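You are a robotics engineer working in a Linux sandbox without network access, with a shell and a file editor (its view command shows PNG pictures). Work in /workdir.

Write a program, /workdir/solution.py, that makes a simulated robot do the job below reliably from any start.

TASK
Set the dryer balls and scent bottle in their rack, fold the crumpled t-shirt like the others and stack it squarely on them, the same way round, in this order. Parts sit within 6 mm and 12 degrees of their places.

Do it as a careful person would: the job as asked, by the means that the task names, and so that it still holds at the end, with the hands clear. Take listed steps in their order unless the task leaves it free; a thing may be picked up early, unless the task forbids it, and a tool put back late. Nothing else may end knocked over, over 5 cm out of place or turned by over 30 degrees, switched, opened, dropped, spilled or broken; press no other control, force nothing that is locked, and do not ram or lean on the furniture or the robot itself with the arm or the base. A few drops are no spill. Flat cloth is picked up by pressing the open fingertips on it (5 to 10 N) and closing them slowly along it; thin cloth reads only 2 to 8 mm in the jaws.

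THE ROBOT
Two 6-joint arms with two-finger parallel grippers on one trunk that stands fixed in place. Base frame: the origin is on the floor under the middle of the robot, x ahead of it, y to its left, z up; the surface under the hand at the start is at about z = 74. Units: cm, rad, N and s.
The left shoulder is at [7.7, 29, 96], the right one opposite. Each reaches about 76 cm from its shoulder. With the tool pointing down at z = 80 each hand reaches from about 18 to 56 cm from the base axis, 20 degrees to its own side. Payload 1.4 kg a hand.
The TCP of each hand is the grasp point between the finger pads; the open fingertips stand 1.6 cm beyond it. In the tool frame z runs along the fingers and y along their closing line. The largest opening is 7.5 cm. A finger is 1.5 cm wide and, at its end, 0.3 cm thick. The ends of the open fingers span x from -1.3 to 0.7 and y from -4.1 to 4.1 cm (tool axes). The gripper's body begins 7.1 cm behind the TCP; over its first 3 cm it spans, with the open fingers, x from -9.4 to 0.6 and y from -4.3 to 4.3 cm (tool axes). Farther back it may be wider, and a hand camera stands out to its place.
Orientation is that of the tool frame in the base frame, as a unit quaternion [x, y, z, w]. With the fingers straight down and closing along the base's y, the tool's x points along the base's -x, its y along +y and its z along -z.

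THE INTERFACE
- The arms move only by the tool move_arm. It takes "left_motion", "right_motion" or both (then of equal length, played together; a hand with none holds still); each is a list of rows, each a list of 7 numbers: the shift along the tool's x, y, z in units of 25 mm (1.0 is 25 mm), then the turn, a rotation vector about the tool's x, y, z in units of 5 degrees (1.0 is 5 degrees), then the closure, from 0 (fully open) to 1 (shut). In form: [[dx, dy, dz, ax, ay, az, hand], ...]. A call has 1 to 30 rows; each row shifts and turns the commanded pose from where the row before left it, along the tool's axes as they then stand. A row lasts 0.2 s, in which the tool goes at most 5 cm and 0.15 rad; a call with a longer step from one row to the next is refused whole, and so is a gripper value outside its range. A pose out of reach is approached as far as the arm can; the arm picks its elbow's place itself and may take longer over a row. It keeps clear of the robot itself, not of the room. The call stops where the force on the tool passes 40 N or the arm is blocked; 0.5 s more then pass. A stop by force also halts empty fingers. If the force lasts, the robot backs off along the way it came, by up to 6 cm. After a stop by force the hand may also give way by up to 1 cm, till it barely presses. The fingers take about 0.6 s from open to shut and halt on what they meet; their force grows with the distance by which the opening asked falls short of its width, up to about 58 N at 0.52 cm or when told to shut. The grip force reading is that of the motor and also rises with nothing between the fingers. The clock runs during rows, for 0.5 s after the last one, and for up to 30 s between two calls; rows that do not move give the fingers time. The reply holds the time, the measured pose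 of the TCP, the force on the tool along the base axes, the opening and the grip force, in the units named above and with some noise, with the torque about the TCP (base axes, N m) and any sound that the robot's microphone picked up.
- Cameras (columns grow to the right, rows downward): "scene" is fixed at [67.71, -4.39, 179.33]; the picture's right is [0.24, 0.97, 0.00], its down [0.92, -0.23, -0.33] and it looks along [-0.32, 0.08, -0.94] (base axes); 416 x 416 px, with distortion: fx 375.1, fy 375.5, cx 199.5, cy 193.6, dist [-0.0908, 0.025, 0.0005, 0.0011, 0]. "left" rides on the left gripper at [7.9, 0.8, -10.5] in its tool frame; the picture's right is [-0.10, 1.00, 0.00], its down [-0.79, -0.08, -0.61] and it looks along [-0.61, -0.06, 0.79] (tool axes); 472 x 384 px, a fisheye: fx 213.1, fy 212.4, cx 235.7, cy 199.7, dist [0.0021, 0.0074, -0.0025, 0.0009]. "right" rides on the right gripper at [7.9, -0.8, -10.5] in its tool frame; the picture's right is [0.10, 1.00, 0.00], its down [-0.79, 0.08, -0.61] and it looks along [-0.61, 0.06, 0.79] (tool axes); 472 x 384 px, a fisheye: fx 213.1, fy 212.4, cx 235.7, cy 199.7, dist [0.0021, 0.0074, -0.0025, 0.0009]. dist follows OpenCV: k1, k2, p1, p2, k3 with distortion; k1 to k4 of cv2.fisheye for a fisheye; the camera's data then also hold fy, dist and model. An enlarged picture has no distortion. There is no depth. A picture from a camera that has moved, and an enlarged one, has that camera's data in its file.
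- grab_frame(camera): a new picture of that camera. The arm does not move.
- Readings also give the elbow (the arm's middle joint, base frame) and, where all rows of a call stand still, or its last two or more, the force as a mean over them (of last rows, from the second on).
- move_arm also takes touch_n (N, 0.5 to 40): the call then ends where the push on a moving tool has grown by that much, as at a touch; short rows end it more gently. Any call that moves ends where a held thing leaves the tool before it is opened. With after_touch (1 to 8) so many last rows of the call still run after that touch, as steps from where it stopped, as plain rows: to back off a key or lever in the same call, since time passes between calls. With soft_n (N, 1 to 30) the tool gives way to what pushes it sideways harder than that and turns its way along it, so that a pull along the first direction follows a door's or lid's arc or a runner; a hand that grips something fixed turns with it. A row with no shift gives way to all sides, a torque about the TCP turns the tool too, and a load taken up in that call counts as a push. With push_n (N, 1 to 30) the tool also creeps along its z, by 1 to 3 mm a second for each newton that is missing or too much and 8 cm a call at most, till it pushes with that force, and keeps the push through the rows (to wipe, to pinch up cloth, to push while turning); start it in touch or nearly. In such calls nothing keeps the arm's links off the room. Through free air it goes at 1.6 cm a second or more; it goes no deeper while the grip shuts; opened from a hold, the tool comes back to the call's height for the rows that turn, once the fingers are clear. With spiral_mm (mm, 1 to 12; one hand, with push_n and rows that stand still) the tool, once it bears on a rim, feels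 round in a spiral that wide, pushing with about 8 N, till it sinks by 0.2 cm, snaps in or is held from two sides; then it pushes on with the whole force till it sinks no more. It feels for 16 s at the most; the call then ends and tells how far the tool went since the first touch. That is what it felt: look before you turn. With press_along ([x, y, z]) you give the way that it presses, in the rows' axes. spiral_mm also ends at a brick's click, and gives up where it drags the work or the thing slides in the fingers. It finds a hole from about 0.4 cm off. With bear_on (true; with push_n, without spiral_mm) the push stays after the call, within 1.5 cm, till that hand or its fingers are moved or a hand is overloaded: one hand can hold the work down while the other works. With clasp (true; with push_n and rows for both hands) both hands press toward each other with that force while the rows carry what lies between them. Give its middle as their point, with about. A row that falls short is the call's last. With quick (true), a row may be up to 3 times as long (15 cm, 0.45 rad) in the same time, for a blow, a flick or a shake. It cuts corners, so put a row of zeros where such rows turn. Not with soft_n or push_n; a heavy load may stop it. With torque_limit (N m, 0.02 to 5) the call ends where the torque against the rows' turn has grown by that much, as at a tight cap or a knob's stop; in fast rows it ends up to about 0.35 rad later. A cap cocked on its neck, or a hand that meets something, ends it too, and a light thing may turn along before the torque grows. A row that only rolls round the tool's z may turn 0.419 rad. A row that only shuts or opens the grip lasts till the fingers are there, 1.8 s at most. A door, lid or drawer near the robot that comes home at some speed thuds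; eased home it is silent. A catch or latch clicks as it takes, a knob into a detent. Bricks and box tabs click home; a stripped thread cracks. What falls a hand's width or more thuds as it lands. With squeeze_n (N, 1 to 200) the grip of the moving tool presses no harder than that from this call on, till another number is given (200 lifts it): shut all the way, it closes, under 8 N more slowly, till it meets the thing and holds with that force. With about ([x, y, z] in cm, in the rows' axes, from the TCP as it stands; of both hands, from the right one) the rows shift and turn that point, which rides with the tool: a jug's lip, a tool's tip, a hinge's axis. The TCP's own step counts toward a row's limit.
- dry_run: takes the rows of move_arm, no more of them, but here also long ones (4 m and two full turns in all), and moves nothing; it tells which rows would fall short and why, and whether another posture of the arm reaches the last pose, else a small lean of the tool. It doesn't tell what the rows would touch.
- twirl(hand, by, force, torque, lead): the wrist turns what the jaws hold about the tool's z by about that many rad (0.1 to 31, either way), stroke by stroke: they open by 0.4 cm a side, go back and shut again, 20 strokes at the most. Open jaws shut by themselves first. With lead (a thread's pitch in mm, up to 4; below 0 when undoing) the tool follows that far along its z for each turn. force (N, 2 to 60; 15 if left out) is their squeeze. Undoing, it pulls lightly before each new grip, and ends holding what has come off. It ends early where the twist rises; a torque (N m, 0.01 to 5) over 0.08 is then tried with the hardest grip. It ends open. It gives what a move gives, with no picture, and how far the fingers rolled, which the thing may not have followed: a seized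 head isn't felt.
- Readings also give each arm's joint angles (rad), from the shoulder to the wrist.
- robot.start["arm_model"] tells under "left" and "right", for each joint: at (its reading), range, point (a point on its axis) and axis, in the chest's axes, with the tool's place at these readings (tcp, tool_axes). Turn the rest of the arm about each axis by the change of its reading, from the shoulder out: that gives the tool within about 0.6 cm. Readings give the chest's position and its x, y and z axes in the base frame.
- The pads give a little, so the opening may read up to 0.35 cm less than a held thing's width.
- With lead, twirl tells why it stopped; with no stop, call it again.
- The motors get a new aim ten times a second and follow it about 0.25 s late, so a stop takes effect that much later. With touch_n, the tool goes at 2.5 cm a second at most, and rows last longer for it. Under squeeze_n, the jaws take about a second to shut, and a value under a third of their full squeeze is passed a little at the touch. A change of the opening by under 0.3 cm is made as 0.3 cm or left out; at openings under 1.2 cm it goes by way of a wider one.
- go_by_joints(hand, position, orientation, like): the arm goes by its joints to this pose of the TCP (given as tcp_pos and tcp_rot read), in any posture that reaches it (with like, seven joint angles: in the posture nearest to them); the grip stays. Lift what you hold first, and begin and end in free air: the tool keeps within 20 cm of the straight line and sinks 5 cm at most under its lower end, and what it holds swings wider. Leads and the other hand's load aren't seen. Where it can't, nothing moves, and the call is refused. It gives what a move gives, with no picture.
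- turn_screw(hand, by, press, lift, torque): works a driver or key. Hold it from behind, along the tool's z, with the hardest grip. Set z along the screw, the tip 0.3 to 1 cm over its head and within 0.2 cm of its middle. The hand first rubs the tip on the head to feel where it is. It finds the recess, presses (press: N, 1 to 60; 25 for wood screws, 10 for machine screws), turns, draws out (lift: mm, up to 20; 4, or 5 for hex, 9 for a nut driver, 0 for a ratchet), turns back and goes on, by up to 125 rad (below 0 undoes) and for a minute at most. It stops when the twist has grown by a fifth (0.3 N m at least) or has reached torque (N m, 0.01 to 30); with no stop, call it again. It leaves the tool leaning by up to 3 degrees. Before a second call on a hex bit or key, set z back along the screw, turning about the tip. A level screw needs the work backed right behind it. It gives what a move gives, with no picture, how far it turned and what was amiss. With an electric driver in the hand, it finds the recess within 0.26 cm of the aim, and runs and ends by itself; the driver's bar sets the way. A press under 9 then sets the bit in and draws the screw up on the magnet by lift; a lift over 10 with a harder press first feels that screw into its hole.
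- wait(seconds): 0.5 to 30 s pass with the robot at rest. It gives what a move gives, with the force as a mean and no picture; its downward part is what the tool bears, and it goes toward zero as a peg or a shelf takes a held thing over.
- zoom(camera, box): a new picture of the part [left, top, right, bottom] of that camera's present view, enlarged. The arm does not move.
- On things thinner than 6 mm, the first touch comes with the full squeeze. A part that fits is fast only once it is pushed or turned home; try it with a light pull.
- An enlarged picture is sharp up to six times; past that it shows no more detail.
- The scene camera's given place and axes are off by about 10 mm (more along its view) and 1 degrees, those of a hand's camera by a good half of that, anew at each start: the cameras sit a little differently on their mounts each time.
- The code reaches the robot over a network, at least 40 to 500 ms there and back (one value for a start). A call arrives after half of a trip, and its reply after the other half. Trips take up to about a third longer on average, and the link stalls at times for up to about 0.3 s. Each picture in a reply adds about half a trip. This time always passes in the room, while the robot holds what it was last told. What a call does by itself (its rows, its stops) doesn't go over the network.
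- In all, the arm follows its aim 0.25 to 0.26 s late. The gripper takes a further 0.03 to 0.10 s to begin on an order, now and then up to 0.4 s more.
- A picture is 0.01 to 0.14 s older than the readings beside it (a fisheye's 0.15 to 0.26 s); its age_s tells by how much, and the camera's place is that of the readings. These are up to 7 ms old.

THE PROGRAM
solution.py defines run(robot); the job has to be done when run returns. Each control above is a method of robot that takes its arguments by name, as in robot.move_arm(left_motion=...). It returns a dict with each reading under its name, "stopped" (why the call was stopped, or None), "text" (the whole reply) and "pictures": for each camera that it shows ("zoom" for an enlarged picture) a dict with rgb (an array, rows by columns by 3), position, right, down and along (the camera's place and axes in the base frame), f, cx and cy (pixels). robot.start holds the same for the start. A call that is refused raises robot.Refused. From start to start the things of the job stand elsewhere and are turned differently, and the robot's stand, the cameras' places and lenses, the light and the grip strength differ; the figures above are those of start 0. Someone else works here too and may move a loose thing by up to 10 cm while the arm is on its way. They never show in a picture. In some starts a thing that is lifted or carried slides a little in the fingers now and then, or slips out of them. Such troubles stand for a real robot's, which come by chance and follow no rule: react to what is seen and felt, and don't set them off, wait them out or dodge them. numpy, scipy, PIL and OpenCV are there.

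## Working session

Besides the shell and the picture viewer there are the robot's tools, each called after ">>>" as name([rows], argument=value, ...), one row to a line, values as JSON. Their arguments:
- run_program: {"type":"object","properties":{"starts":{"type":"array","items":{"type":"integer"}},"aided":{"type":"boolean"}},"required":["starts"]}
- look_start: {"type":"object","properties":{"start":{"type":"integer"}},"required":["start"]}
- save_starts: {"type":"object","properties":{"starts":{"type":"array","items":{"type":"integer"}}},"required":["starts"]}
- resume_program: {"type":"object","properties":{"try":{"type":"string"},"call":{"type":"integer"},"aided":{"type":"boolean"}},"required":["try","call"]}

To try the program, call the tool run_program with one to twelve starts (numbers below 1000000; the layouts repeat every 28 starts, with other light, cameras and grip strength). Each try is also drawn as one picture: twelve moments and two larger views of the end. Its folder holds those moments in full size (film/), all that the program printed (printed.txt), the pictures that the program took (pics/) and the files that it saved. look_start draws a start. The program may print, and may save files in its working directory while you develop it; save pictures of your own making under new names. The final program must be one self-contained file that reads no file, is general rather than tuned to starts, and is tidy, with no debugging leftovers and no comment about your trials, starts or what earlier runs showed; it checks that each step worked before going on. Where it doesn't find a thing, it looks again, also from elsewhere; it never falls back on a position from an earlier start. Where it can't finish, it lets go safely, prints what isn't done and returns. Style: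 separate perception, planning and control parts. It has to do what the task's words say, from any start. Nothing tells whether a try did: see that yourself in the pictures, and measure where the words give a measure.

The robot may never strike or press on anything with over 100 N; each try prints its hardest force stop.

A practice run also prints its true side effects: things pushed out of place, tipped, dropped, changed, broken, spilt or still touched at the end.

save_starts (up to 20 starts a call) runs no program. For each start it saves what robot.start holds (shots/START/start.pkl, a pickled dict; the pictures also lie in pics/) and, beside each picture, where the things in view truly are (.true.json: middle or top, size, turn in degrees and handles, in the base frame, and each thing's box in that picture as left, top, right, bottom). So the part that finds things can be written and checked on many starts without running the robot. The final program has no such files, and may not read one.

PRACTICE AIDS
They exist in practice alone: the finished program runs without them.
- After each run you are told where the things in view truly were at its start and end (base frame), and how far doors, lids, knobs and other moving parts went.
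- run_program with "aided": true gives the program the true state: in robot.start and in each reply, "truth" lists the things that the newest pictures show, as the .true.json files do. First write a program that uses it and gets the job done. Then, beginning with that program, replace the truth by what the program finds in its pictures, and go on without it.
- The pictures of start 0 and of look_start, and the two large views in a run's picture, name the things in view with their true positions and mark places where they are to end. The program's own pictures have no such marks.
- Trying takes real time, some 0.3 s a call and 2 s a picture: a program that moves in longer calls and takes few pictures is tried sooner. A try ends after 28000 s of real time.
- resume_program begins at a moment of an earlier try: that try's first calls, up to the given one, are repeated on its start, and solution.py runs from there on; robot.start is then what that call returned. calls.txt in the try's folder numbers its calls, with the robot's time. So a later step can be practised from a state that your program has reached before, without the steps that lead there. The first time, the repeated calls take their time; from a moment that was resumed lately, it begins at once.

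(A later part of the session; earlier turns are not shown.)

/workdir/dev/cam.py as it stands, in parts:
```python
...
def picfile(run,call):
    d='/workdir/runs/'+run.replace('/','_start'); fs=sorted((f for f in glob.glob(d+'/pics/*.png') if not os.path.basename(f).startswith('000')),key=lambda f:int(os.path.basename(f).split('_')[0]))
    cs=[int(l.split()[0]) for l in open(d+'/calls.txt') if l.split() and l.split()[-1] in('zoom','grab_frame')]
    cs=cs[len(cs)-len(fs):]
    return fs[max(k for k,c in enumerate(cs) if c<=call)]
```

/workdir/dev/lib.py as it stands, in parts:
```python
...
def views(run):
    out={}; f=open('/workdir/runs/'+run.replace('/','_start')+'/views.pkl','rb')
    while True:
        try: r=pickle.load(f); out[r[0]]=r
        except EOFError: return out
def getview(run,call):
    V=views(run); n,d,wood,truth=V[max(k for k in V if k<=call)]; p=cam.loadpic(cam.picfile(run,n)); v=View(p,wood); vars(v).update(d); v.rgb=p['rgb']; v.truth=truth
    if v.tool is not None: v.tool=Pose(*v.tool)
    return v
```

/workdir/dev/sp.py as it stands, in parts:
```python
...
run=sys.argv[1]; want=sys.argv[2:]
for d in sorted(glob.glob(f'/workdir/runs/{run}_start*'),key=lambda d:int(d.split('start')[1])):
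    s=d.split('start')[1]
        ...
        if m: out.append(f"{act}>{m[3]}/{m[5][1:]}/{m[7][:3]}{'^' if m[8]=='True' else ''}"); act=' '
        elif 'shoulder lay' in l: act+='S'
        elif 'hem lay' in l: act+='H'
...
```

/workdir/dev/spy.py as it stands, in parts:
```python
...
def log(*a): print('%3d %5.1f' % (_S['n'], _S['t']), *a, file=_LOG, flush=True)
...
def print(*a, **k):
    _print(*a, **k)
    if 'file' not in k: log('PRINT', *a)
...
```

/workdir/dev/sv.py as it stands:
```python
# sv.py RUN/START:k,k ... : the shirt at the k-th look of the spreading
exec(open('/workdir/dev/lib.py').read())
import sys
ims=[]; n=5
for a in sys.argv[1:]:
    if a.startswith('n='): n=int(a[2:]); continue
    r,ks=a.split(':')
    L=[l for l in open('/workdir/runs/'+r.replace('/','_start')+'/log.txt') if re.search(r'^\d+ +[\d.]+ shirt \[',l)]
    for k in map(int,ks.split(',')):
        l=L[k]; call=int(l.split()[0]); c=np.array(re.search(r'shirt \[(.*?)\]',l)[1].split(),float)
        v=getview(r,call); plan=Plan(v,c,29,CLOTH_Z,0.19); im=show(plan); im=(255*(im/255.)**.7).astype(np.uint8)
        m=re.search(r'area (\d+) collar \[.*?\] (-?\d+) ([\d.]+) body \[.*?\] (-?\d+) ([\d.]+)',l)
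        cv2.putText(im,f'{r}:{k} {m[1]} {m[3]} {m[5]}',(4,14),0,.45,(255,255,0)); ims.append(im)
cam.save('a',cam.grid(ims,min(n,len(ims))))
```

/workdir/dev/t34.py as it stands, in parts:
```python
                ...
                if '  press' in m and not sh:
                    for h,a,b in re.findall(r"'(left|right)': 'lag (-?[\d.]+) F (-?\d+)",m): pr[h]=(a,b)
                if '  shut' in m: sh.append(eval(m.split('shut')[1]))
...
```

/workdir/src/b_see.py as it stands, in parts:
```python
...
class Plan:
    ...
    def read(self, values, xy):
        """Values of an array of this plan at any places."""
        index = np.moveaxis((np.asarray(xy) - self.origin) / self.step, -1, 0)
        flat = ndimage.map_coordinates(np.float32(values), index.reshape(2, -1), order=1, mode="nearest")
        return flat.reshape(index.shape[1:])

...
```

View /workdir/view/a.png

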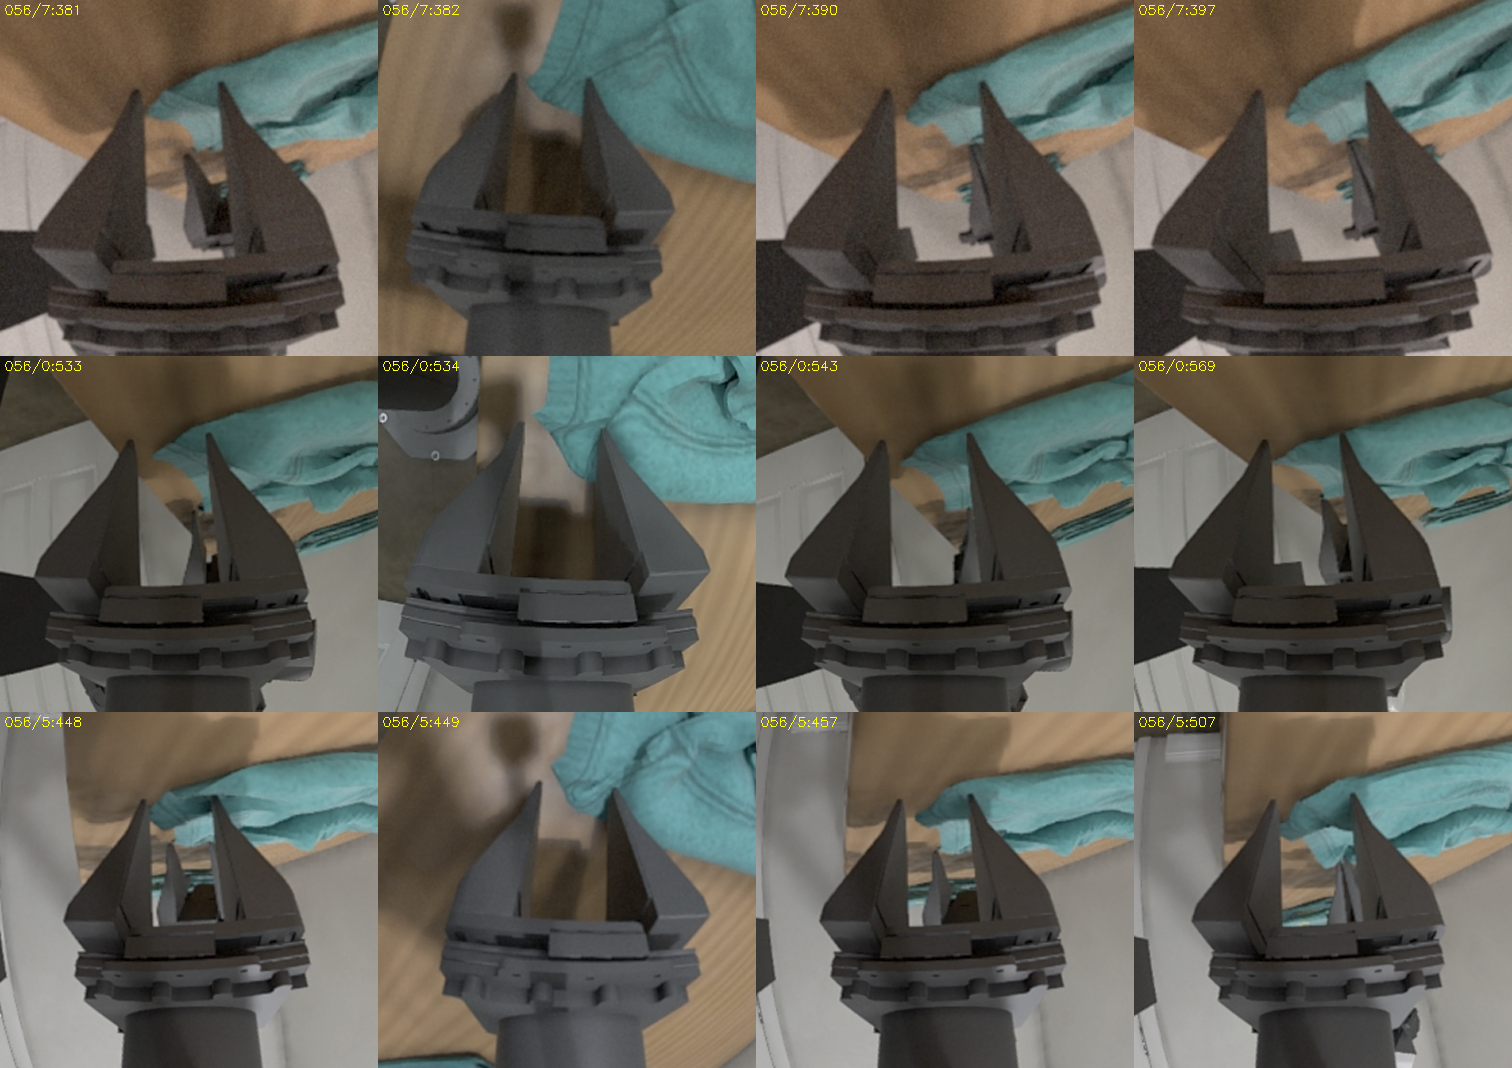

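```bash
cd /workdir; cat dev/x_press.py | head -40; cat > dev/pf.py <<'EOF'
# pf.py RUN...: pinches that failed, stops and shorts in the cloth part
import sys,glob,re
for run in sys.argv[1:]:
  for d in sorted(glob.glob(f'/workdir/runs/{run}_start*'),key=lambda d:int(d.split('start')[1])):
    L=open(d+'/log.txt').read().split('\n'); k0=next((i for i,l in enumerate(L) if ' shirt [' in l),len(L)); kind='';ev=[];p=''
    def flush():
        if any(e.startswith(('!','PR')) for e in ev): print(d.split('/')[-1].replace('_start','/'),p,' '.join(ev)[:200])
    for l in L[k0:]:
        c=re.sub(r"array\(|np.float64|[\[\]'(){}]|,",' ',l); c=re.sub(' +',' ',c).split(' ')
        if ' shirt [' in l or 'strip [' in l: flush(); ev=[]; kind='shake' if 'shirt' in l else 'flap'; p=''
        elif 'shoulder lay' in l: kind='S'
        elif 'hem lay' in l: kind='H'
        elif ' tug ' in l: kind='T'
        elif ' half [' in l: kind='half'
        elif ' package ' in l: kind='pkg'
        elif ' pinch ' in l: p=kind+' '+c[0 if c[0] else 1]+' '+' '.join(c[c.index('pinch')+1:]).replace('left :','L').replace('right :','R')
        elif ' shut ' in l: ev.append('shut'+'/'.join(c[c.index('shut')+1:]).strip('/'))
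        elif ' carried ' in l: ev.append('c')
        elif ' sight ' in l: ev.append('s'+c[-1][-3:])
        elif ' press ' in l: ev.append('F'+'/'.join(re.findall(r'F (-?\d+)',l)))
        elif 'STOP' in l: ev.append('!%s:%s@%s'%(l.split()[0],'force' if 'force' in l else 'blocked',re.sub(r'\s+',' ',' '.join(re.findall(r'array\(\[(.*?)\]',l)))))
        elif 'SHORT' in l: ev.append('!short')
        elif 'PRINT' in l: ev.append('PR:'+l.split(': ')[-1][:28] if 'stopped' not in l and 'short' not in l else 'PR')
    flush()
EOF
python dev/pf.py 056
```

```text
def probe(f, hand, spot, yaw, tilt, opening=3.0):
    arms=f.arms; rot=attitude(yaw,tilt*unit(yaw)); spot=at(np.array(spot),74.); P=Pinch(0,spot,Pose(spot-rot@fingertip(rot),rot),yaw,tilt)
    arms.plan_opening([hand],opening); arms.travel({hand:raised(P.pose,4)})
    for depth in (0.5,1.2,1.9,2.6):
        above=P.pose.pos+2*UP
        arms.shift({hand:above-arms.pose(hand).pos}); arms.settle({hand:above},.35,2,(1,1,0))
        free=arms.lag(hand); log('free lag %.2f'%free,arms.reading[hand+'_ft_force'],f.hands.tip(hand,P))
        for d in [1.2]+[.5]*int((depth+.8)/.5+.5):
            arms.shift({hand:-d*UP}); log('   lag %.2f'%arms.lag(hand),arms.reading[hand+'_ft_force'],'%.2f %.2f %.2f'%tuple(f.hands.tip(hand,P)))
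        f.eyes.hand(hand)
        arms.shut([hand],40.); log('SHUT',depth,arms.opening(hand),'lag %.2f'%arms.lag(hand),arms.reading[hand+'_ft_force'],'%.2f %.2f %.2f'%tuple(f.hands.tip(hand,P)))
        f.eyes.hand(hand)
        got=arms.opening(hand)>.1
        arms.set_opening([hand],opening); arms.shift({hand:(4+depth)*UP})
        if got: break
    arms.park()
056/0 H 315 L 58.1 10.6 -33 24 0.8 R 63.1 -11.9 32 31 0.4  s.00 s.00 !321:force@58.3, 10.6, 77.1 65.7, -10.8, 77.  PR
056/0 shake 357 L 24.4 1.1 -31 -24 0.2 R 26.7 -9. -73 -24 0.6  !358:blocked@28.3, 5. , 87.8 29.6, -11.4, 87.9 !short PR !short PR !short PR
056/0 half 526 L 27.7 2.6 261 24 0.8 R 27.9 -11.8 271 -24 0.6  s.00 s.00 s.00 s.00 F14/8 shut0.0/0.14 F14 shut0.0 F10 shut0.0 PR:the left hand holds no cloth
056/0 half 562 L 28.1 2.9 261 31 0.6 R 28.9 -11.5 281 -24 0.7  s.00 s.00 s.00 s.00 F15/8 shut0.0/0.24 F18 !579:force@28.6, 3.6, 75.5 shut2.62 c PR:the left hand holds no cloth
056/0  PR:it does not lie stretched ou
056/0 shake 682 L 66.8 10.6 -16 38 0.4 R 69.7 -25.3 26 44 -1.0  s.00 s.96 F3/3 shut0.29/0.0 F4 shut0.0 F6 shut0.0 PR:the right hand holds no clot
056/0 shake 713 L 60.2 11.2 10 24 0.8 R 69.3 -25.4 24 44 -1.0  s.00 s.00 F7/4 shut0.22/0.0 PR:728 1081.1 PRINT CRASH Timeo
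056/1 half 357 L 31.9 6.7 264 31 0.6 R 33.5 -7.7 284 -24 0.7  s.00 s.00 s.00 s.00 F14/9 shut0.0/0.33 F12 F12 F8 shut0.0 !390:blocked@31. , 7. , 79.8 PR
056/1 pkg 424 R 42.7 -13.7 -26 0 0.9  s.00 s.00 s.00 s.00 F10/10 shut0.2/0.3 c c s.00 F8 shut0.59 c PR:the bottle not in the rack
056/3 S 547 L 34.1 9.4 48 0 0.9 R 37.3 -12.7 -51 0 0.9  s.96 s.00 !556:force@31.9, 6.9, 75.9 PR
056/3 H 670 L 67.7 6.8 -20 44 -0.1 R 69.4 -23.6 -17 38 0.5  s.87 s.00 F8/11 F1 shut0.0/0.17 F6 shut0.0 F5 shut0.0 PR:the left hand holds no cloth
056/3 shake 717 L 68. 7.1 -22 44 -0.0 R 69.9 -23.9 25 44 -0.1  s.98 s.90 !721:force@69.1, 7.2, 76.4 76.1, -21.4, 77.4 PR
056/3 H 729 L 68.2 6.8 -15 44 -1.5 R 70.1 -23.8 21 44 -0.6  s.00 s.96 F5/6 shut0.0/0.0 F7/8 F5 shut0.0/0.0 F4/5 shut0.0/0.0 PR:the left hand holds no cloth
056/3 shake 778 L 67.9 7.2 -20 44 -0.0 R 68.6 -23.3 18 38 0.5  s.98 s.93 !782:force@69.5, 7.3, 76.5 71.3, -22.6, 79.  PR PR:785 1083.1 PRINT CRASH Timeo
056/5 half 386 L 30. -27.4 293 38 0.4 R 36.2 -40.4 303 -24 0.8  s.00 s.00 s.00 s.00 F12/7 F8 F5 shut0.0/0.32 F7 shut0.0 F6 shut0.0 PR:the left hand holds no cloth
056/5 half 441 L 29.9 -27.5 293 38 0.4 R 36.1 -40.5 303 -24 0.8  s.00 s.00 s.96 s.00 F10/9 F9 shut0.07/0.25 F2 shut0.0 F6 shut0.0 PR:the left hand holds no cloth
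056/5 half 486 L 29.4 -27.6 293 38 0.4 R 36.3 -40.3 303 -24 0.8  s.00 s.00 s.00 s.00 F10/7 shut0.0/0.29 F7 shut0.22 c c PR:not square.
056/5 shake 523 L 40.1 -23.3 255 44 -0.6 R 45.9 -40.1 -17 0 1.0  s.72 s.00 F5/7 F4/6 F4/6 shut0.0/0.29 F6 shut0.0 F8 F6 shut0.0 PR:the left hand holds no cloth
056/5 shake 699 L 26.4 -12.6 264 12 -0.6 R 33.3 -44.1 -12 0 1.0  s.00 s.74 F6/19 F5/12 PR:722 1080.9 PRINT CRASH Timeo
056/7 half 374 L 28.4 -0.6 266 31 0.6 R 29.6 -14.9 286 -24 0.7  s.00 s.00 s.00 s.00 F15/10 shut0.0/0.18 F9 shut0.0 F11 shut0.0 PR:the left hand holds no cloth
056/7 half 409 L 28. -0.5 266 31 0.6 R 30.7 -14.7 286 -24 0.7  s.00 s.00 s.00 s.00 F15/16 shut0.0/0.37 F8 F14 shut0.0 F14 !440:force@27.1, 1.1, 76.2 shut3.34 c PR:the left hand holds no cloth
056/7  PR:it does not lie stretched ou
056/7 shake 479 L 63.7 3.5 1 38 -1.0 R 57.5 -14.7 -34 12 0.9  s.00 s.00 F2/6 shut0.0/0.24 F6 F6 shut0.29 !short PR
056/7 H 554 L 67.4 5.2 -18 44 -1.5 R 67.9 -25.2 22 38 -1.0  s.00 s.95 F3/11 shut0.0/0.0 F7/9 shut0.0/0.0 F10/7 shut0.0/0.0 PR:the left hand holds no cloth
056/7 shake 598 L 67.1 5.4 -28 44 -1.0 R 42.5 8.9 -66 -31 -0.9  s.98 s.00 F2/9 shut0.0/0.31 F1 shut0.0 F5 shut0.0 PR:the left hand holds no cloth
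056/7 H 637 L 66.1 6.4 -26 44 -1.0 R 68.5 -23.6 34 44 -1.0  s.00 s.97 F5/9 shut0.0/0.02 F4/8 shut0.29/0.0 F6 shut0.0 PR:the right hand holds no clot
056/7 S 672 L 33.3 -2.4 254 12 0.9 R 36.5 -24.9 -48 0 0.9  s.00 s.00 F7/24 shut0.31/0.24 c !685:force@30.5, 3.2, 77.8 32.5, -17.4, 76.5 PR
056/7 H 693 L 68.7 10.5 -9 44 -0.1 R 68. -16.4 18 38 0.2  s.00 s.00 F4/8 shut0.0/0.07 F4/2 shut0.0/0.0 F6/3 shut0.0/0.0 PR:the left hand holds no cloth
056/7 shake 759 L 27.1 -5.1 -78 12 0.9 R 37.4 -24.4 -11 0 1.0  PR:760 1091.9 PRINT CRASH Timeo
056/9 shake 263 L 43.4 -0.4 8 0 0.9 R 35.4 -11.9 54 38 0.4  s.94 s.76 F7/8 F6 shut0.26/0.16 !280:blocked@40. , 1. , 94.6 36.7, -11.8, 94.2 PR
056/9 shake 295 L 37.1 -15. -294 -24 -0.3 R 54.5 -16.2 48 12 0.7  !296:blocked@20.2, 61.6, 95.8 19.9, -60.7, 96.7 !297:blocked@24.4, 61.4, 95.9 19.9, -59.2, 98.3 !298:blocked@25.3, 60.9, 95.8 20.7, -59.3, 98.  PR
056/9 S 643 L 40.7 -3.1 -89 12 0.9 R 53.9 -20.1 -10 0 1.0  s.00 s.00 PR:649 1080.8 PRINT CRASH Timeo
056/13 half 316 L 29. -14.3 271 24 0.8 R 31.8 -28.4 281 -31 0.5  s.00 s.00 s.89 s.00 F12/16 F6 !334:force@ 28. , -16.4, 77.4 30.1, -24.9, 76.1 shut0.5/0.59 c PR:the left hand holds no cloth
056/13  PR:it does not lie stretched ou
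056/13 S 557 L 39.2 -25.3 -41 44 -0.3 R 61.6 -24.1 12 38 0.2  s.73 s.96 F8/8 F4 shut0.0/0.22 !short PR !short PR
056/13 H 647 L 64.7 2.1 -10 44 -0.1 R 35.5 -2.9 43 24 0.8  s.00 s.94 F9/12 F2 F3 shut0.0/0.22 F6 shut0.0 F5 shut0.0 PR:the left hand holds no cloth
056/13 shake 761 L 36.1 1.1 19 0 0.9 R 30.1 -24.7 -61 0 0.9  s.00 s.00 F9/19 F9 shut0.31/0.22 c PR:781 1080.6 PRINT CRASH Timeo
056/16 shake 543 L 29.1 -10.9 -68 12 0.9 R 49.2 -20.5 -79 0 0.7  s.33 PR:the shirt does not lie where
056/16 shake 557 L 29. -10.8 -69 0 1.0 R 49.2 -20.6 79 24 0.7  s.30 PR:the shirt does not lie where
056/16 shake 643 L 29.3 -17.2 -80 31 0.6 R 40.3 -29.5 262 0 0.8  s.81 s.00 F4/12 F13 !672:force@ 25.6, -11.4, 72.5 PR
056/16 shake 683 L 27.5 -3. -74 24 0.8 R 29.8 -19.8 -59 -24 0.7  s.86 s.82 F2/6 shut0.0/0.0 F3/9 F7/10 !724:force@24.1, -5.4, 69.1 PR
056/16 shake 731 L 29.5 -1.5 8 0 0.9 R 29.7 -23.9 -66 0 0.9  s.47 PR:the shirt does not lie where
056/16 shake 737 L 28.6 -2.6 19 0 0.9 R 29.8 -24.9 -54 0 0.9  s.47 PR:the shirt does not lie where
056/16 shake 769 L 37. 5.8 34 0 0.9 R 33.5 -24.7 -53 0 0.9  s.00 s.00 F7/14 PR:780 1082.5 PRINT CRASH Timeo
056/17 H 386 L 68.6 11.7 -21 44 -1.5 R 67.8 -16.5 15 38 -0.0  s.00 s.00 F5/4 shut0.0/0.25 F4 shut0.0 F6 shut0.0 PR:the left hand holds no cloth
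056/17 shake 652 L 39.8 -7.2 -52 24 0.8 R 56.4 -21. -56 0 0.9  s.89 s.00 F6/7 shut0.19/0.22 c c c c PR:it could not be spread out.
056/17 shake 750 L 45.7 13.8 18 0 1.0 R 43.8 -20.1 -45 0 0.9  s.00 s.00 F7/8 PR:759 1080.3 PRINT CRASH Timeo
056/19 shake 672 L 39.2 9.1 42 0 0.9 R 33.9 -12.5 22 0 1.0  s.00 s.99 F9/12 shut0.23/0.23 c c c c PR:it could not be spread out.
056/19 S 729 L 34.2 -22.7 -31 38 0.4 R 55.4 -30.7 -20 24 0.5  s.00 s.00 F5/8 PR:739 1080.5 PRINT CRASH Timeo
056/22 shake 193 L 36.9 7.4 33 -12 0.8 R 31.6 -5.9 -253 38 0.4  s.92 s.46 PR:the shirt does not lie where
056/22 shake 200 L 36.9 7.4 33 -12 0.8 R 31.7 -5.9 -256 38 0.4  s.94 s.48 PR:the shirt does not lie where
056/22 H 717 L 38.4 -12.1 -293 -12 0.3 R 68.3 -12.4 31 44 -1.6  PR:718 1094.6 PRINT CRASH Timeo
056/24 S 312 L 52.7 17.2 -9 12 0.9 R 34. 5.5 18 12 -0.0  !313:force@ 20.2, -62.2, 96.3 PR
056/24 pkg 448 R 40.6 -6.4 -57 0 0.9  s.00 s.00 s.75 s.00 F17/12 shut2.26/0.17 c c s.96 F10 shut0.57 c PR:the bottle not in the rack
```

```bash
cd /workdir/dev; cat > /tmp/p.py <<'EOF'
import re
s=open('lib.py').read()
if 'def zoomview' not in s:
    s+='''
def zoomview(run,call):
    V=views(run); return getview(run,max(k for k in V if k<=call and V[k][1]['tool'] is None and 'zoom' in cam.picfile(run,k)))
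def looks(run): return [l for l in open('/workdir/runs/'+run.replace('/','_start')+'/log.txt') if re.search(r'^\\d+ +[\\d.]+ shirt \\[',l)]
'''
    open('lib.py','w').write(s)
s=open('sv.py').read().replace('v=getview(r,call)','v=zoomview(r,call)'); open('sv.py','w').write(s)
EOF
python /tmp/p.py; python sv.py 056/3:2,3,4,5,7 056/13:6,7,8,10,11 056/17:13,14 056/19:3,7,9,12,13 056/22:3,4,5; cat t38.py | head -30
```

```text
import sys
P=print
src=open('/workdir/dev/mock.py').read().split('seq=iter')[0]
for RUNX,ns in (('054/3',(569,611,666)),('054/5',(551,629,648)),('054/0',(375,))):
    print=P; exec(src.replace("RUN='048/0'","RUN=%r"%RUNX).replace('048_start0',RUNX.replace('/','_start')).replace('cam.load(0)','cam.load(%s)'%RUNX[4:]).replace("f=restore(","log=lambda *a:None\nf=restore("))
    f.hands.sight=lambda h,s,spot:spot; f.hands.miss=lambda *a:np.zeros(3); f.hands.offsets={h:[] for h in SIDE}
    log=lambda *a: P('     ',*a) if a[0].strip()[:4] in ('pinc','gap ','pass') else None
    for n in ns:
        shirt=find_shirt(getview(RUN,n),(48,-8),45,f.place.pile); collar,body,m=find_neck(shirt); f.arms.park()
        t=time.time()
        try: r=f.lay_by_shoulders(shirt,collar) if collar and m<.2 else body and f.lay_by_hem(shirt,body)
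        except Trouble as e: r=e
        P(RUN,n,'%.2f'%m,collar and int(collar.heading),shirt.face_up,body and (body.origin,int(body.heading)),r,'%.1fs'%(time.time()-t))
for body,h in (((42,29,75.2),160),((51,33,77),2),((45,-20,75.2),90),((30,5,75.2),-100),((62,0,75.2),-60),((60,20,75.2),180)):
    R=[(righting_grips(hand,np.array(body),at(unit(h),0.),np.array(s),np.zeros((0,4)),[]),hand) for hand in SIDE for s in ((38.,6.),(44.,0.))]
    P(body,h,[(hand,round(r[0],1),r[1].tilt) for r,hand in R if r])
```

View /workdir/view/a.png

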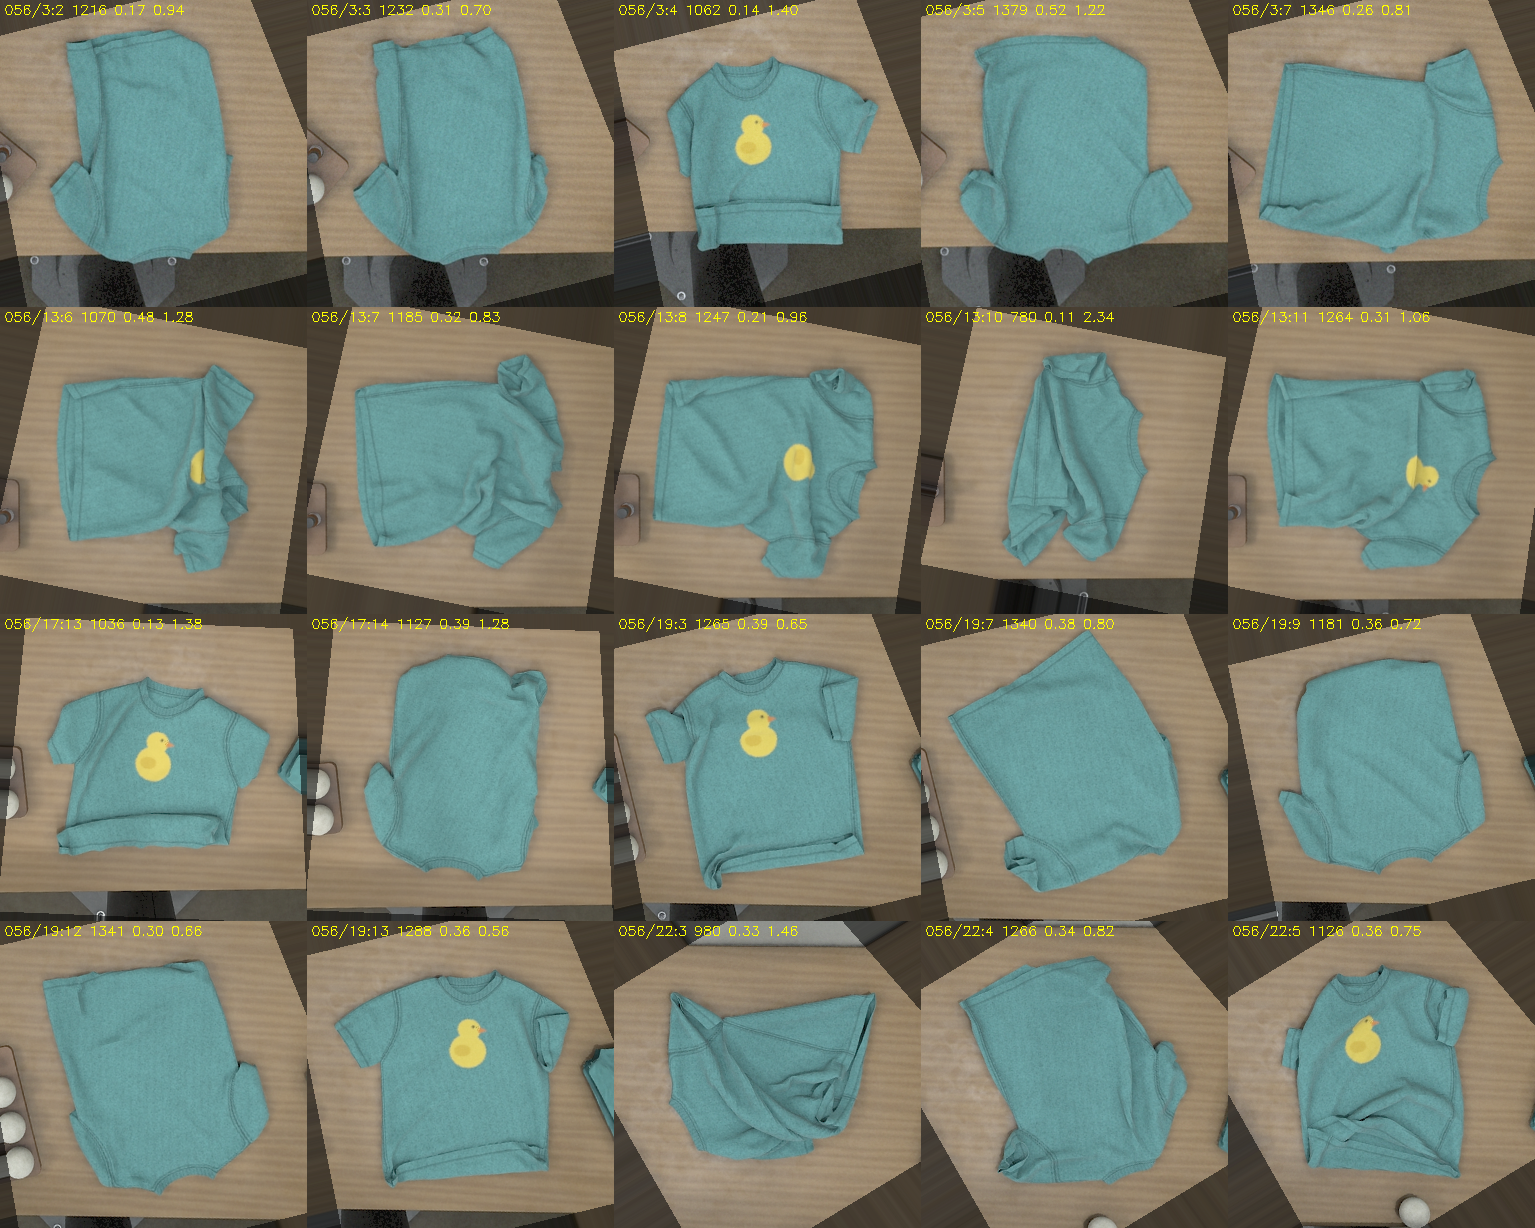

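```bash
cd /workdir; cat dev/resume.sh; cat dev/x_resume.py; cat dev/x_lay2.py | head -30; cat dev/ed.py; cat dev/mock.py; sed -n 1,135p src/g_job.py
```

```text
#!/bin/bash
# resume.sh 045/14 mark[:k] 'python lines using f' : builds solution.py to go on from a mark
d=/workdir/runs/${1/\//_start}; m=${2%%:*}; k=1; [[ $2 == *:* ]] && k=${2##*:}
line=$(grep "^$m " $d/marks.txt | sed -n ${k}p); n=$(echo "$line" | cut -d' ' -f2)
printf 'def run(robot):\n    f = restore(robot, %s, %s)\n    %s\n' "$n" "$(echo "$line" | cut -d' ' -f3-)" "$3" > /workdir/dev/x_resume.py
/workdir/dev/build.sh spy.py $4 x_resume.py; echo "try $(basename $d) call $n"
def run(robot):
    f = restore(robot, 148, {'place': {'table': Table(23.75, 84.25, -63.5, 46.5), 'rack': Frame([43.18541940371185, 32.8817172789251], 49.1696262034878), 'bottle': np.array([35.12915355277365, 38.63764091488863, 74.5], 'float64').reshape((3,)), 'pile': Frame([56.22715786143466, -53.8392730086075], 0.6159842655170962), 'balls': [], 'filled': np.array([True, True, True, True, True, True], 'bool').reshape((6,)), 'bottle_seated': True, 'cloth': np.array([], 'float64').reshape((0, 2)), 'false_bottles': [], 'false_balls': []}, 'arms': {'aim': {'left': Pose(np.array([20.0, 57.0, 96.0], 'float64').reshape((3,)), np.array([[-0.5000000000000003, -0.8660254037844385, 0.0], [-0.8660254037844385, 0.5000000000000003, 0.0], [0.0, 0.0, -1.0]], 'float64').reshape((3, 3))), 'right': Pose(np.array([50.694764267042714, -51.41397197404721, 98.01991284569517], 'float64').reshape((3,)), np.array([[-0.8474466338825284, 0.43208294211815146, 0.30844534986232824], [0.40602515227589175, 0.9018338711373188, -0.14778106979182673], [-0.3420201433256685, -4.1972141434414316e-17, -0.9396926207859084]], 'float64').reshape((3, 3)))}, 'closure': {'left':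 0.0, 'right': 0.0}, 'unsure': set()}, 'eyes': {'offset': np.array([2.035684459293506, -0.40026778024363985, 4.330988781357306], 'float64').reshape((3,)), 'wood': {'scene': np.array([4.634849548339844, 0.5858650207519531, -0.2552812397480011], 'float32').reshape((3,)), 'left': np.array([4.3653130531311035, 0.6445973515510559, -0.2533893287181854], 'float32').reshape((3,)), 'right': np.array([4.593368053436279, 0.49917668104171753, -0.1827760636806488], 'float32').reshape((3,))}, 'mount_errors': {'left': [np.array([0.031186035941570545, 0.6845219742610598, 0.2873688434977826], 'float64').reshape((3,)), np.array([0.19618851350192212, 0.6611840718469598, 0.3492705829164091], 'float64').reshape((3,)), np.array([0.27036251125457156, 0.6622110537522049, 0.07348790564504881], 'float64').reshape((3,)), np.array([0.2620541083790888, 0.5637109178856137, 0.010649649804161498], 'float64').reshape((3,)), np.array([0.2676410802544398, 0.6193220062472433, -0.21823160758289362], 'float64').reshape((3,))], 'right': [np.array([-0.7138681483589204, 0.12910115414532697, 0.45404177827341563], 'float64').reshape((3,)), np.array([-0.8039848507222409, 0.07454178026898406, 0.3158483324615933], 'float64').reshape((3,)), np.array([-0.7933904616506613, 0.09302559161963242, 0.24457587585424356], 'float64').reshape((3,)), np.array([-0.6034127859260687, 0.18128307521702802, 0.6976558654937808], 'float64').reshape((3,))]}}, 'hands': {'offsets': {'left': [], 'right': []}, 'held': {}}, 'fold': {'frame': None, 'shakes': 0}})
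    probe(f,'left',(46.9,-3.4),15,24); probe(f,'right',(62,-11),0,31); probe(f,'right',(45.5,-22),-29,0)
def run(robot):
    g=Rig(robot)
    A={'left':(59.9,14.1),'right':(42,.7)}; Y={'left':0,'right':69}
    g.pinch({h:(A[h],fit(h,(*A[h],76),pose(Y[h]),7)) for h in A},opening=3.5,press=.8)
    w=np.linalg.norm(np.subtract(A['left'],A['right']))+.3
    def duo(*P,step=4):
        W={h:[] for h in A}
        for x,y,z,th,lean in P:
            for h,s in SIGN.items():
                p=np.array([x+s*w/2*np.cos(np.radians(th)),y+s*w/2*np.sin(np.radians(th)),z])
                W[h].append(tip(h,p,lpose(Y[h]+(th-37)*.85,lean,0),1))
        g.move(**W,step=step)
    duo((51,6,85,45,0),(52,3,95,65,0),(53,0,105,80,0),(55,-3,113,90,0),(58,-3,117,90,0),(65,-3,117,90,0),(71,-3,116,90,0))
    robot.grab_frame(camera='left'); g.shirt('hang',(66,-3,100),25)
    duo((71,-3,112,90,0),(62,-3,100,90,0),(52,-3,90,90,20),(40,-3,80,90,25),(31.5,-3,75.5,90,25),step=3)
    robot.grab_frame(camera='left'); robot.grab_frame(camera='right')
    g.move(left=[(None,None,.6,1)],right=[(None,None,.6,1)])
    g.move(**{h:[(g.cmd[h][0]+(-3,0,5),None,None)] for h in A})
    g.park('left','right')
    g.shirt('free',(50,-2,75),28)
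def sub(f,*pairs):
    f='/workdir/src/'+f.replace('.py','')+'.py'; s=open(f).read()
    for a,b in zip(pairs[::2],pairs[1::2]):
        assert s.count(a)==1,(f,s.count(a),a[:70]); s=s.replace(a,b)
    open(f,'w').write(s)
def between(f,a,b,new):
    f='/workdir/src/'+f.replace('.py','')+'.py'; s=open(f).read(); assert s.count(a)==1,(f,s.count(a),a); i=s.index(a); j=s.index(b,i+1) if b else len(s)
    open(f,'w').write(s[:i]+new+s[j:])
# smoke test of the cloth part with ideal arms and replayed pictures
import sys,os; os.chdir('/tmp'); sys.path.insert(0,'/workdir/dev')
exec(open("/workdir/dev/lib.py").read())
exec(open('/workdir/dev/spy.py').read().replace("open('log.txt', 'a')","sys.stdout"))
mark=keep=lambda *a:None
RUN='048/0'; line=[l for l in open('/workdir/runs/048_start0/marks.txt') if l.startswith('spread')][0]; state=eval(line.split(' ',2)[2])
class Fake:
    Refused=ValueError
    def __init__(s): s.start=cam.load(0); s.p=dict(state['arms']['aim']); s.o={h:7.5 for h in SIDE}
    def r(s,**k):
        d=dict(stopped=None,time_s=0,text='every',pictures=s.start['pictures'])
        for h,(p,R) in s.p.items(): d.update({h+'_tcp_pos':[p[0],p[1],max(p[2],74-(R@FINGERTIP)[2])],h+'_tcp_rot':Rotation.from_matrix(R).as_quat(),h+'_opening':s.o[h],h+'_ft_force':[0,0,0],h+'_joint angles':[0]*7})
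        return d
    def move_arm(s,**k):
        for h in SIDE:
            for row in k.get(h+'_motion',[]):
                assert length(row[:3])<=2 and length(row[3:6])*5<8.6 and len(k[h+'_motion'])<=30
                p,R=s.p[h]; s.p[h]=Pose(p+R@np.array(row[:3])*2.5,R@turn_about(np.radians(5)*np.array(row[3:6]))); s.o[h]=max(.2,7.5*(1-row[6]))
        return s.r()
    def dry_run(s,**k): assert len(k['left_motion'])<=30; return s.r()
    wait=grab_frame=go_by_joints=r
f=restore(Fake(),0,{k:{n:v for n,v in d.items() if n!='shakes'} for k,d in state.items()})
seq=iter(eval(sys.argv[1]) if len(sys.argv)>1 else [159,187,203,203,218,232,244,257]+[280]*9)
def look():
    n=next(seq); print('LOOK',n); return find_shirt(getview(RUN,n),(48,-8),36,f.place.pile)
f.place.look_at_shirt=look; f.eyes.zoom=lambda *a:getview(RUN,270); f.eyes.hand=lambda h:getview(RUN,303 if f.arms.aim['right'].pos[2]<0 else 277)
f.hands.sight=lambda h,s,spot:spot; f.hands.keep=None; package_faults=lambda *a:{}; f.hands.miss=lambda *a:np.zeros(3); f.place.find_pile=lambda:None; f.place.look_at_pile=lambda *a:True
t=time.time(); _print(f.run(),time.time()-t)
# ----------------------------------------------------------------------------------------------
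# The job
# ----------------------------------------------------------------------------------------------

HOVER = 7.0
BALL_FORCE, BOTTLE_FORCE = 20.0, 50.0


class Workplace:
    """The robot, and what is known about the things on its table."""

    def __init__(self, robot):
        self.arms = Arms(robot)
        self.eyes = Eyes(robot, self.arms)
        self.table = self.rack = self.bottle = self.pile = None
        self.balls, self.filled, self.bottle_seated = [], np.zeros(len(SEATS), bool), False
        self.bottle_axis, self.bottle_handled = UP, False
        self.cloth, self.false_bottles, self.false_balls = np.zeros((0, 2)), [], []

    def window(self):
        """Middle and half size of the table's top."""
        near, far, right, left = self.table
        return np.array([near + far, right + left]) / 2, np.array([far - near, left - right]) / 2 + 2

    def views(self):
        """Views of the table: first from the scene camera, then from the hands, from one place after the other."""
        self.arms.park()
        yield self.eyes.scene()
        middle = min(self.window()[0][0], 50.0)
        for y in (25.0, 0.0, -25.0, -50.0):
            yield self.eyes.zoom(np.array([middle, y]), 32.0)
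        for hand, sides in (("right", (-50.0, -15.0, -70.0)), ("left", (10.0, 40.0))):
            for y in sides:
                self.arms.travel({hand: lookout(hand, (middle, y, TABLE_Z), 25.0)})
                yield self.eyes.hand(hand)
            self.arms.park()

    def find_table_and_rack(self):
        """Finds both, and tunes the scene camera to the left arm by a close look at the rack."""
        self.arms.park()
        self.table = find_table(self.eyes.scene())
        for view in self.views():
            rack, match = find_rack(view, *self.window(), range(0, 360, 3), 0.3)
            view = self.eyes.zoom(rack.origin, 20.0)
            rack, match = find_rack(view, rack.origin, 8.0, range(0, 360, 2))
            log('rack', rack.origin, rack.heading, match)  #D
            if match < 0.28:
                continue
            middle, turn, _ = fit_edges(view, rack_edges(view, rack, filled_seats(view, rack)), at(rack.origin, RACK_Z),
                                        (0.8, 0.8, 2.0, 0.01, 0.01, 0.03), 0.3)
            rack = Frame(rack.origin, rack.heading + angle_of(turn[:, 0]))
            self.arms.park(["right"])
            self.arms.travel({"left": lookout("left", at(rack.origin, RACK_Z))})
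            view = self.eyes.hand("left")
            close, _ = find_rack(view, rack.origin, 6.0, rack.heading + np.arange(-8, 9, 2))
            guesses = [Frame(origin, rack.heading) for origin in (close.origin, rack.origin)]
            seen, turn, match = max((fit_rack(view, guess, filled_seats(view, guess), (0.0, 0.0)) for guess in guesses), key=last)
            way = (seen - view.tool.pos) @ turn
            log('rack close', view.tool.pos + way, '%.2f' % match, 'scene', middle, tr('rack', view.tool.pos + way))  #D
            if match > 0.5:
                self.rack = Frame(view.tool.pos + way, rack.heading)
                self.eyes.offset += at(self.rack.origin, RACK_Z) - middle
                self.arms.park()
                self.table = find_table(self.eyes.scene())
                return
        raise Trouble("the rack was not found")

    def look_at_rack(self):
        """Finds the rack anew, with the arms out of the way. Gives the view."""
        self.arms.park()
        view = self.eyes.zoom(self.rack.origin, 27.0)
        self.rack, _ = find_rack(view, self.rack.origin, 13.0, self.rack.heading + np.arange(-60, 61, 1.5))
        self.filled = filled_seats(view, self.rack)
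        return view

    def look_for_balls(self):
        self.balls = []
        for view in self.views():
            if not self.balls:
                plan = Plan(view, *self.window(), TABLE_Z + 2, 0.5)
                self.cloth = plan.xy[::3, ::3][cloth_mask(plan)[::3, ::3]] if not view.fisheye else self.cloth
            known = [*at(np.reshape(self.balls, (-1, 2)), BALL_Z), *at(self.rack.world(SEATS[self.filled]), SEATED_BALL_Z)]
            self.balls += [ball for ball in find_balls(view, self.table, *self.window())
                           if all(view.miss(at(ball, BALL_Z), other) > (4.5 if view.fisheye else 3.3) for other in known)
                           and sum(length(ball - other) < 2.0 for other in self.false_balls) < 3]
            if len(self.balls) + self.filled.sum() >= len(SEATS):
                return

    def look_for_bottle(self):
        def free(xy):
            clear = on_table(self.table, xy, -1.0) & (xy[..., 1] < self.table.left - 2) & (self.rack.distance(xy, RACK_SIZE) > 0.5)
            for ball in self.balls:
                clear &= length(xy - ball) > 3.0
            return clear

        self.bottle = None
        for view in self.views():
            found = []
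            for foot, _ in find_bottle(view, *self.window(), free):
                found += upright_bottles(view if view.fisheye else self.eyes.zoom(foot, 8.0), foot, 3.0, free)
            for foot, axis, _ in find_fallen_bottle(view, *self.window()) * self.bottle_handled:
                middle = foot + BOTTLE_HEIGHT / 2 * axis
                if on_table(self.table, middle[:2], -1.0):
                    floor = RACK_Z if self.rack.distance(middle, RACK_SIZE) < 0 else TABLE_Z
                    found += fallen_bottles(view if view.fisheye else self.eyes.zoom(middle, 9.0), middle, 7.0, floor)
            found = [(score - 0.2 * sum(length(foot - other) < 2.0 for other in self.false_bottles), foot, up) for score, foot, up in found]
            log('bottle candidates', [(round(m, 2), p[:2].round().tolist(), u[2]) for m, p, u in sorted(found, key=first)[::-1][:3]])  #D
            if found and max(found, key=first)[0] > 0.72:
                _, self.bottle, self.bottle_axis = max(found, key=first)
                return

    def look_at_pile(self, distance=20.0):
        """Finds the pile from above, in the readings of the right arm. Gives whether it is there."""
        self.arms.park(["left"])
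        self.arms.travel({"right": lookout("right", at(self.pile.origin, PILE_Z), distance)})
        view = self.eyes.hand("right")
        pile, likeness = find_duck(view, self.pile.origin, 14.0, PILE_Z)
        if likeness < 0.6:
            return False
        for _ in range(2):
            middle, turn, match = fit_pile(view, pile, (0.0, 0.0), (1.5, 1.5, 1.0, 0.07, 0.07, 0.1))
            pile = Frame(middle, pile.heading + angle_of(turn[:, 0]))
        self.pile = Frame(view.tool.pos + (middle - view.tool.pos) @ turn, pile.heading)
        log('pile', self.pile.origin, '%.1f match %.2f %.2f' % (self.pile.heading, likeness, match), tp(self.pile))  #D
        return match > 0.7

    def find_pile(self):
        for view in self.views():
            middle, half = self.window()
            self.pile, likeness = find_duck(view, middle - (0.0, 15.0), half + (0.0, 15.0), PILE_Z)
            if likeness > 0.7 and self.look_at_pile():
                return
        raise Trouble("the pile of folded shirts was not found")

    def look_at_shirt(self):
```

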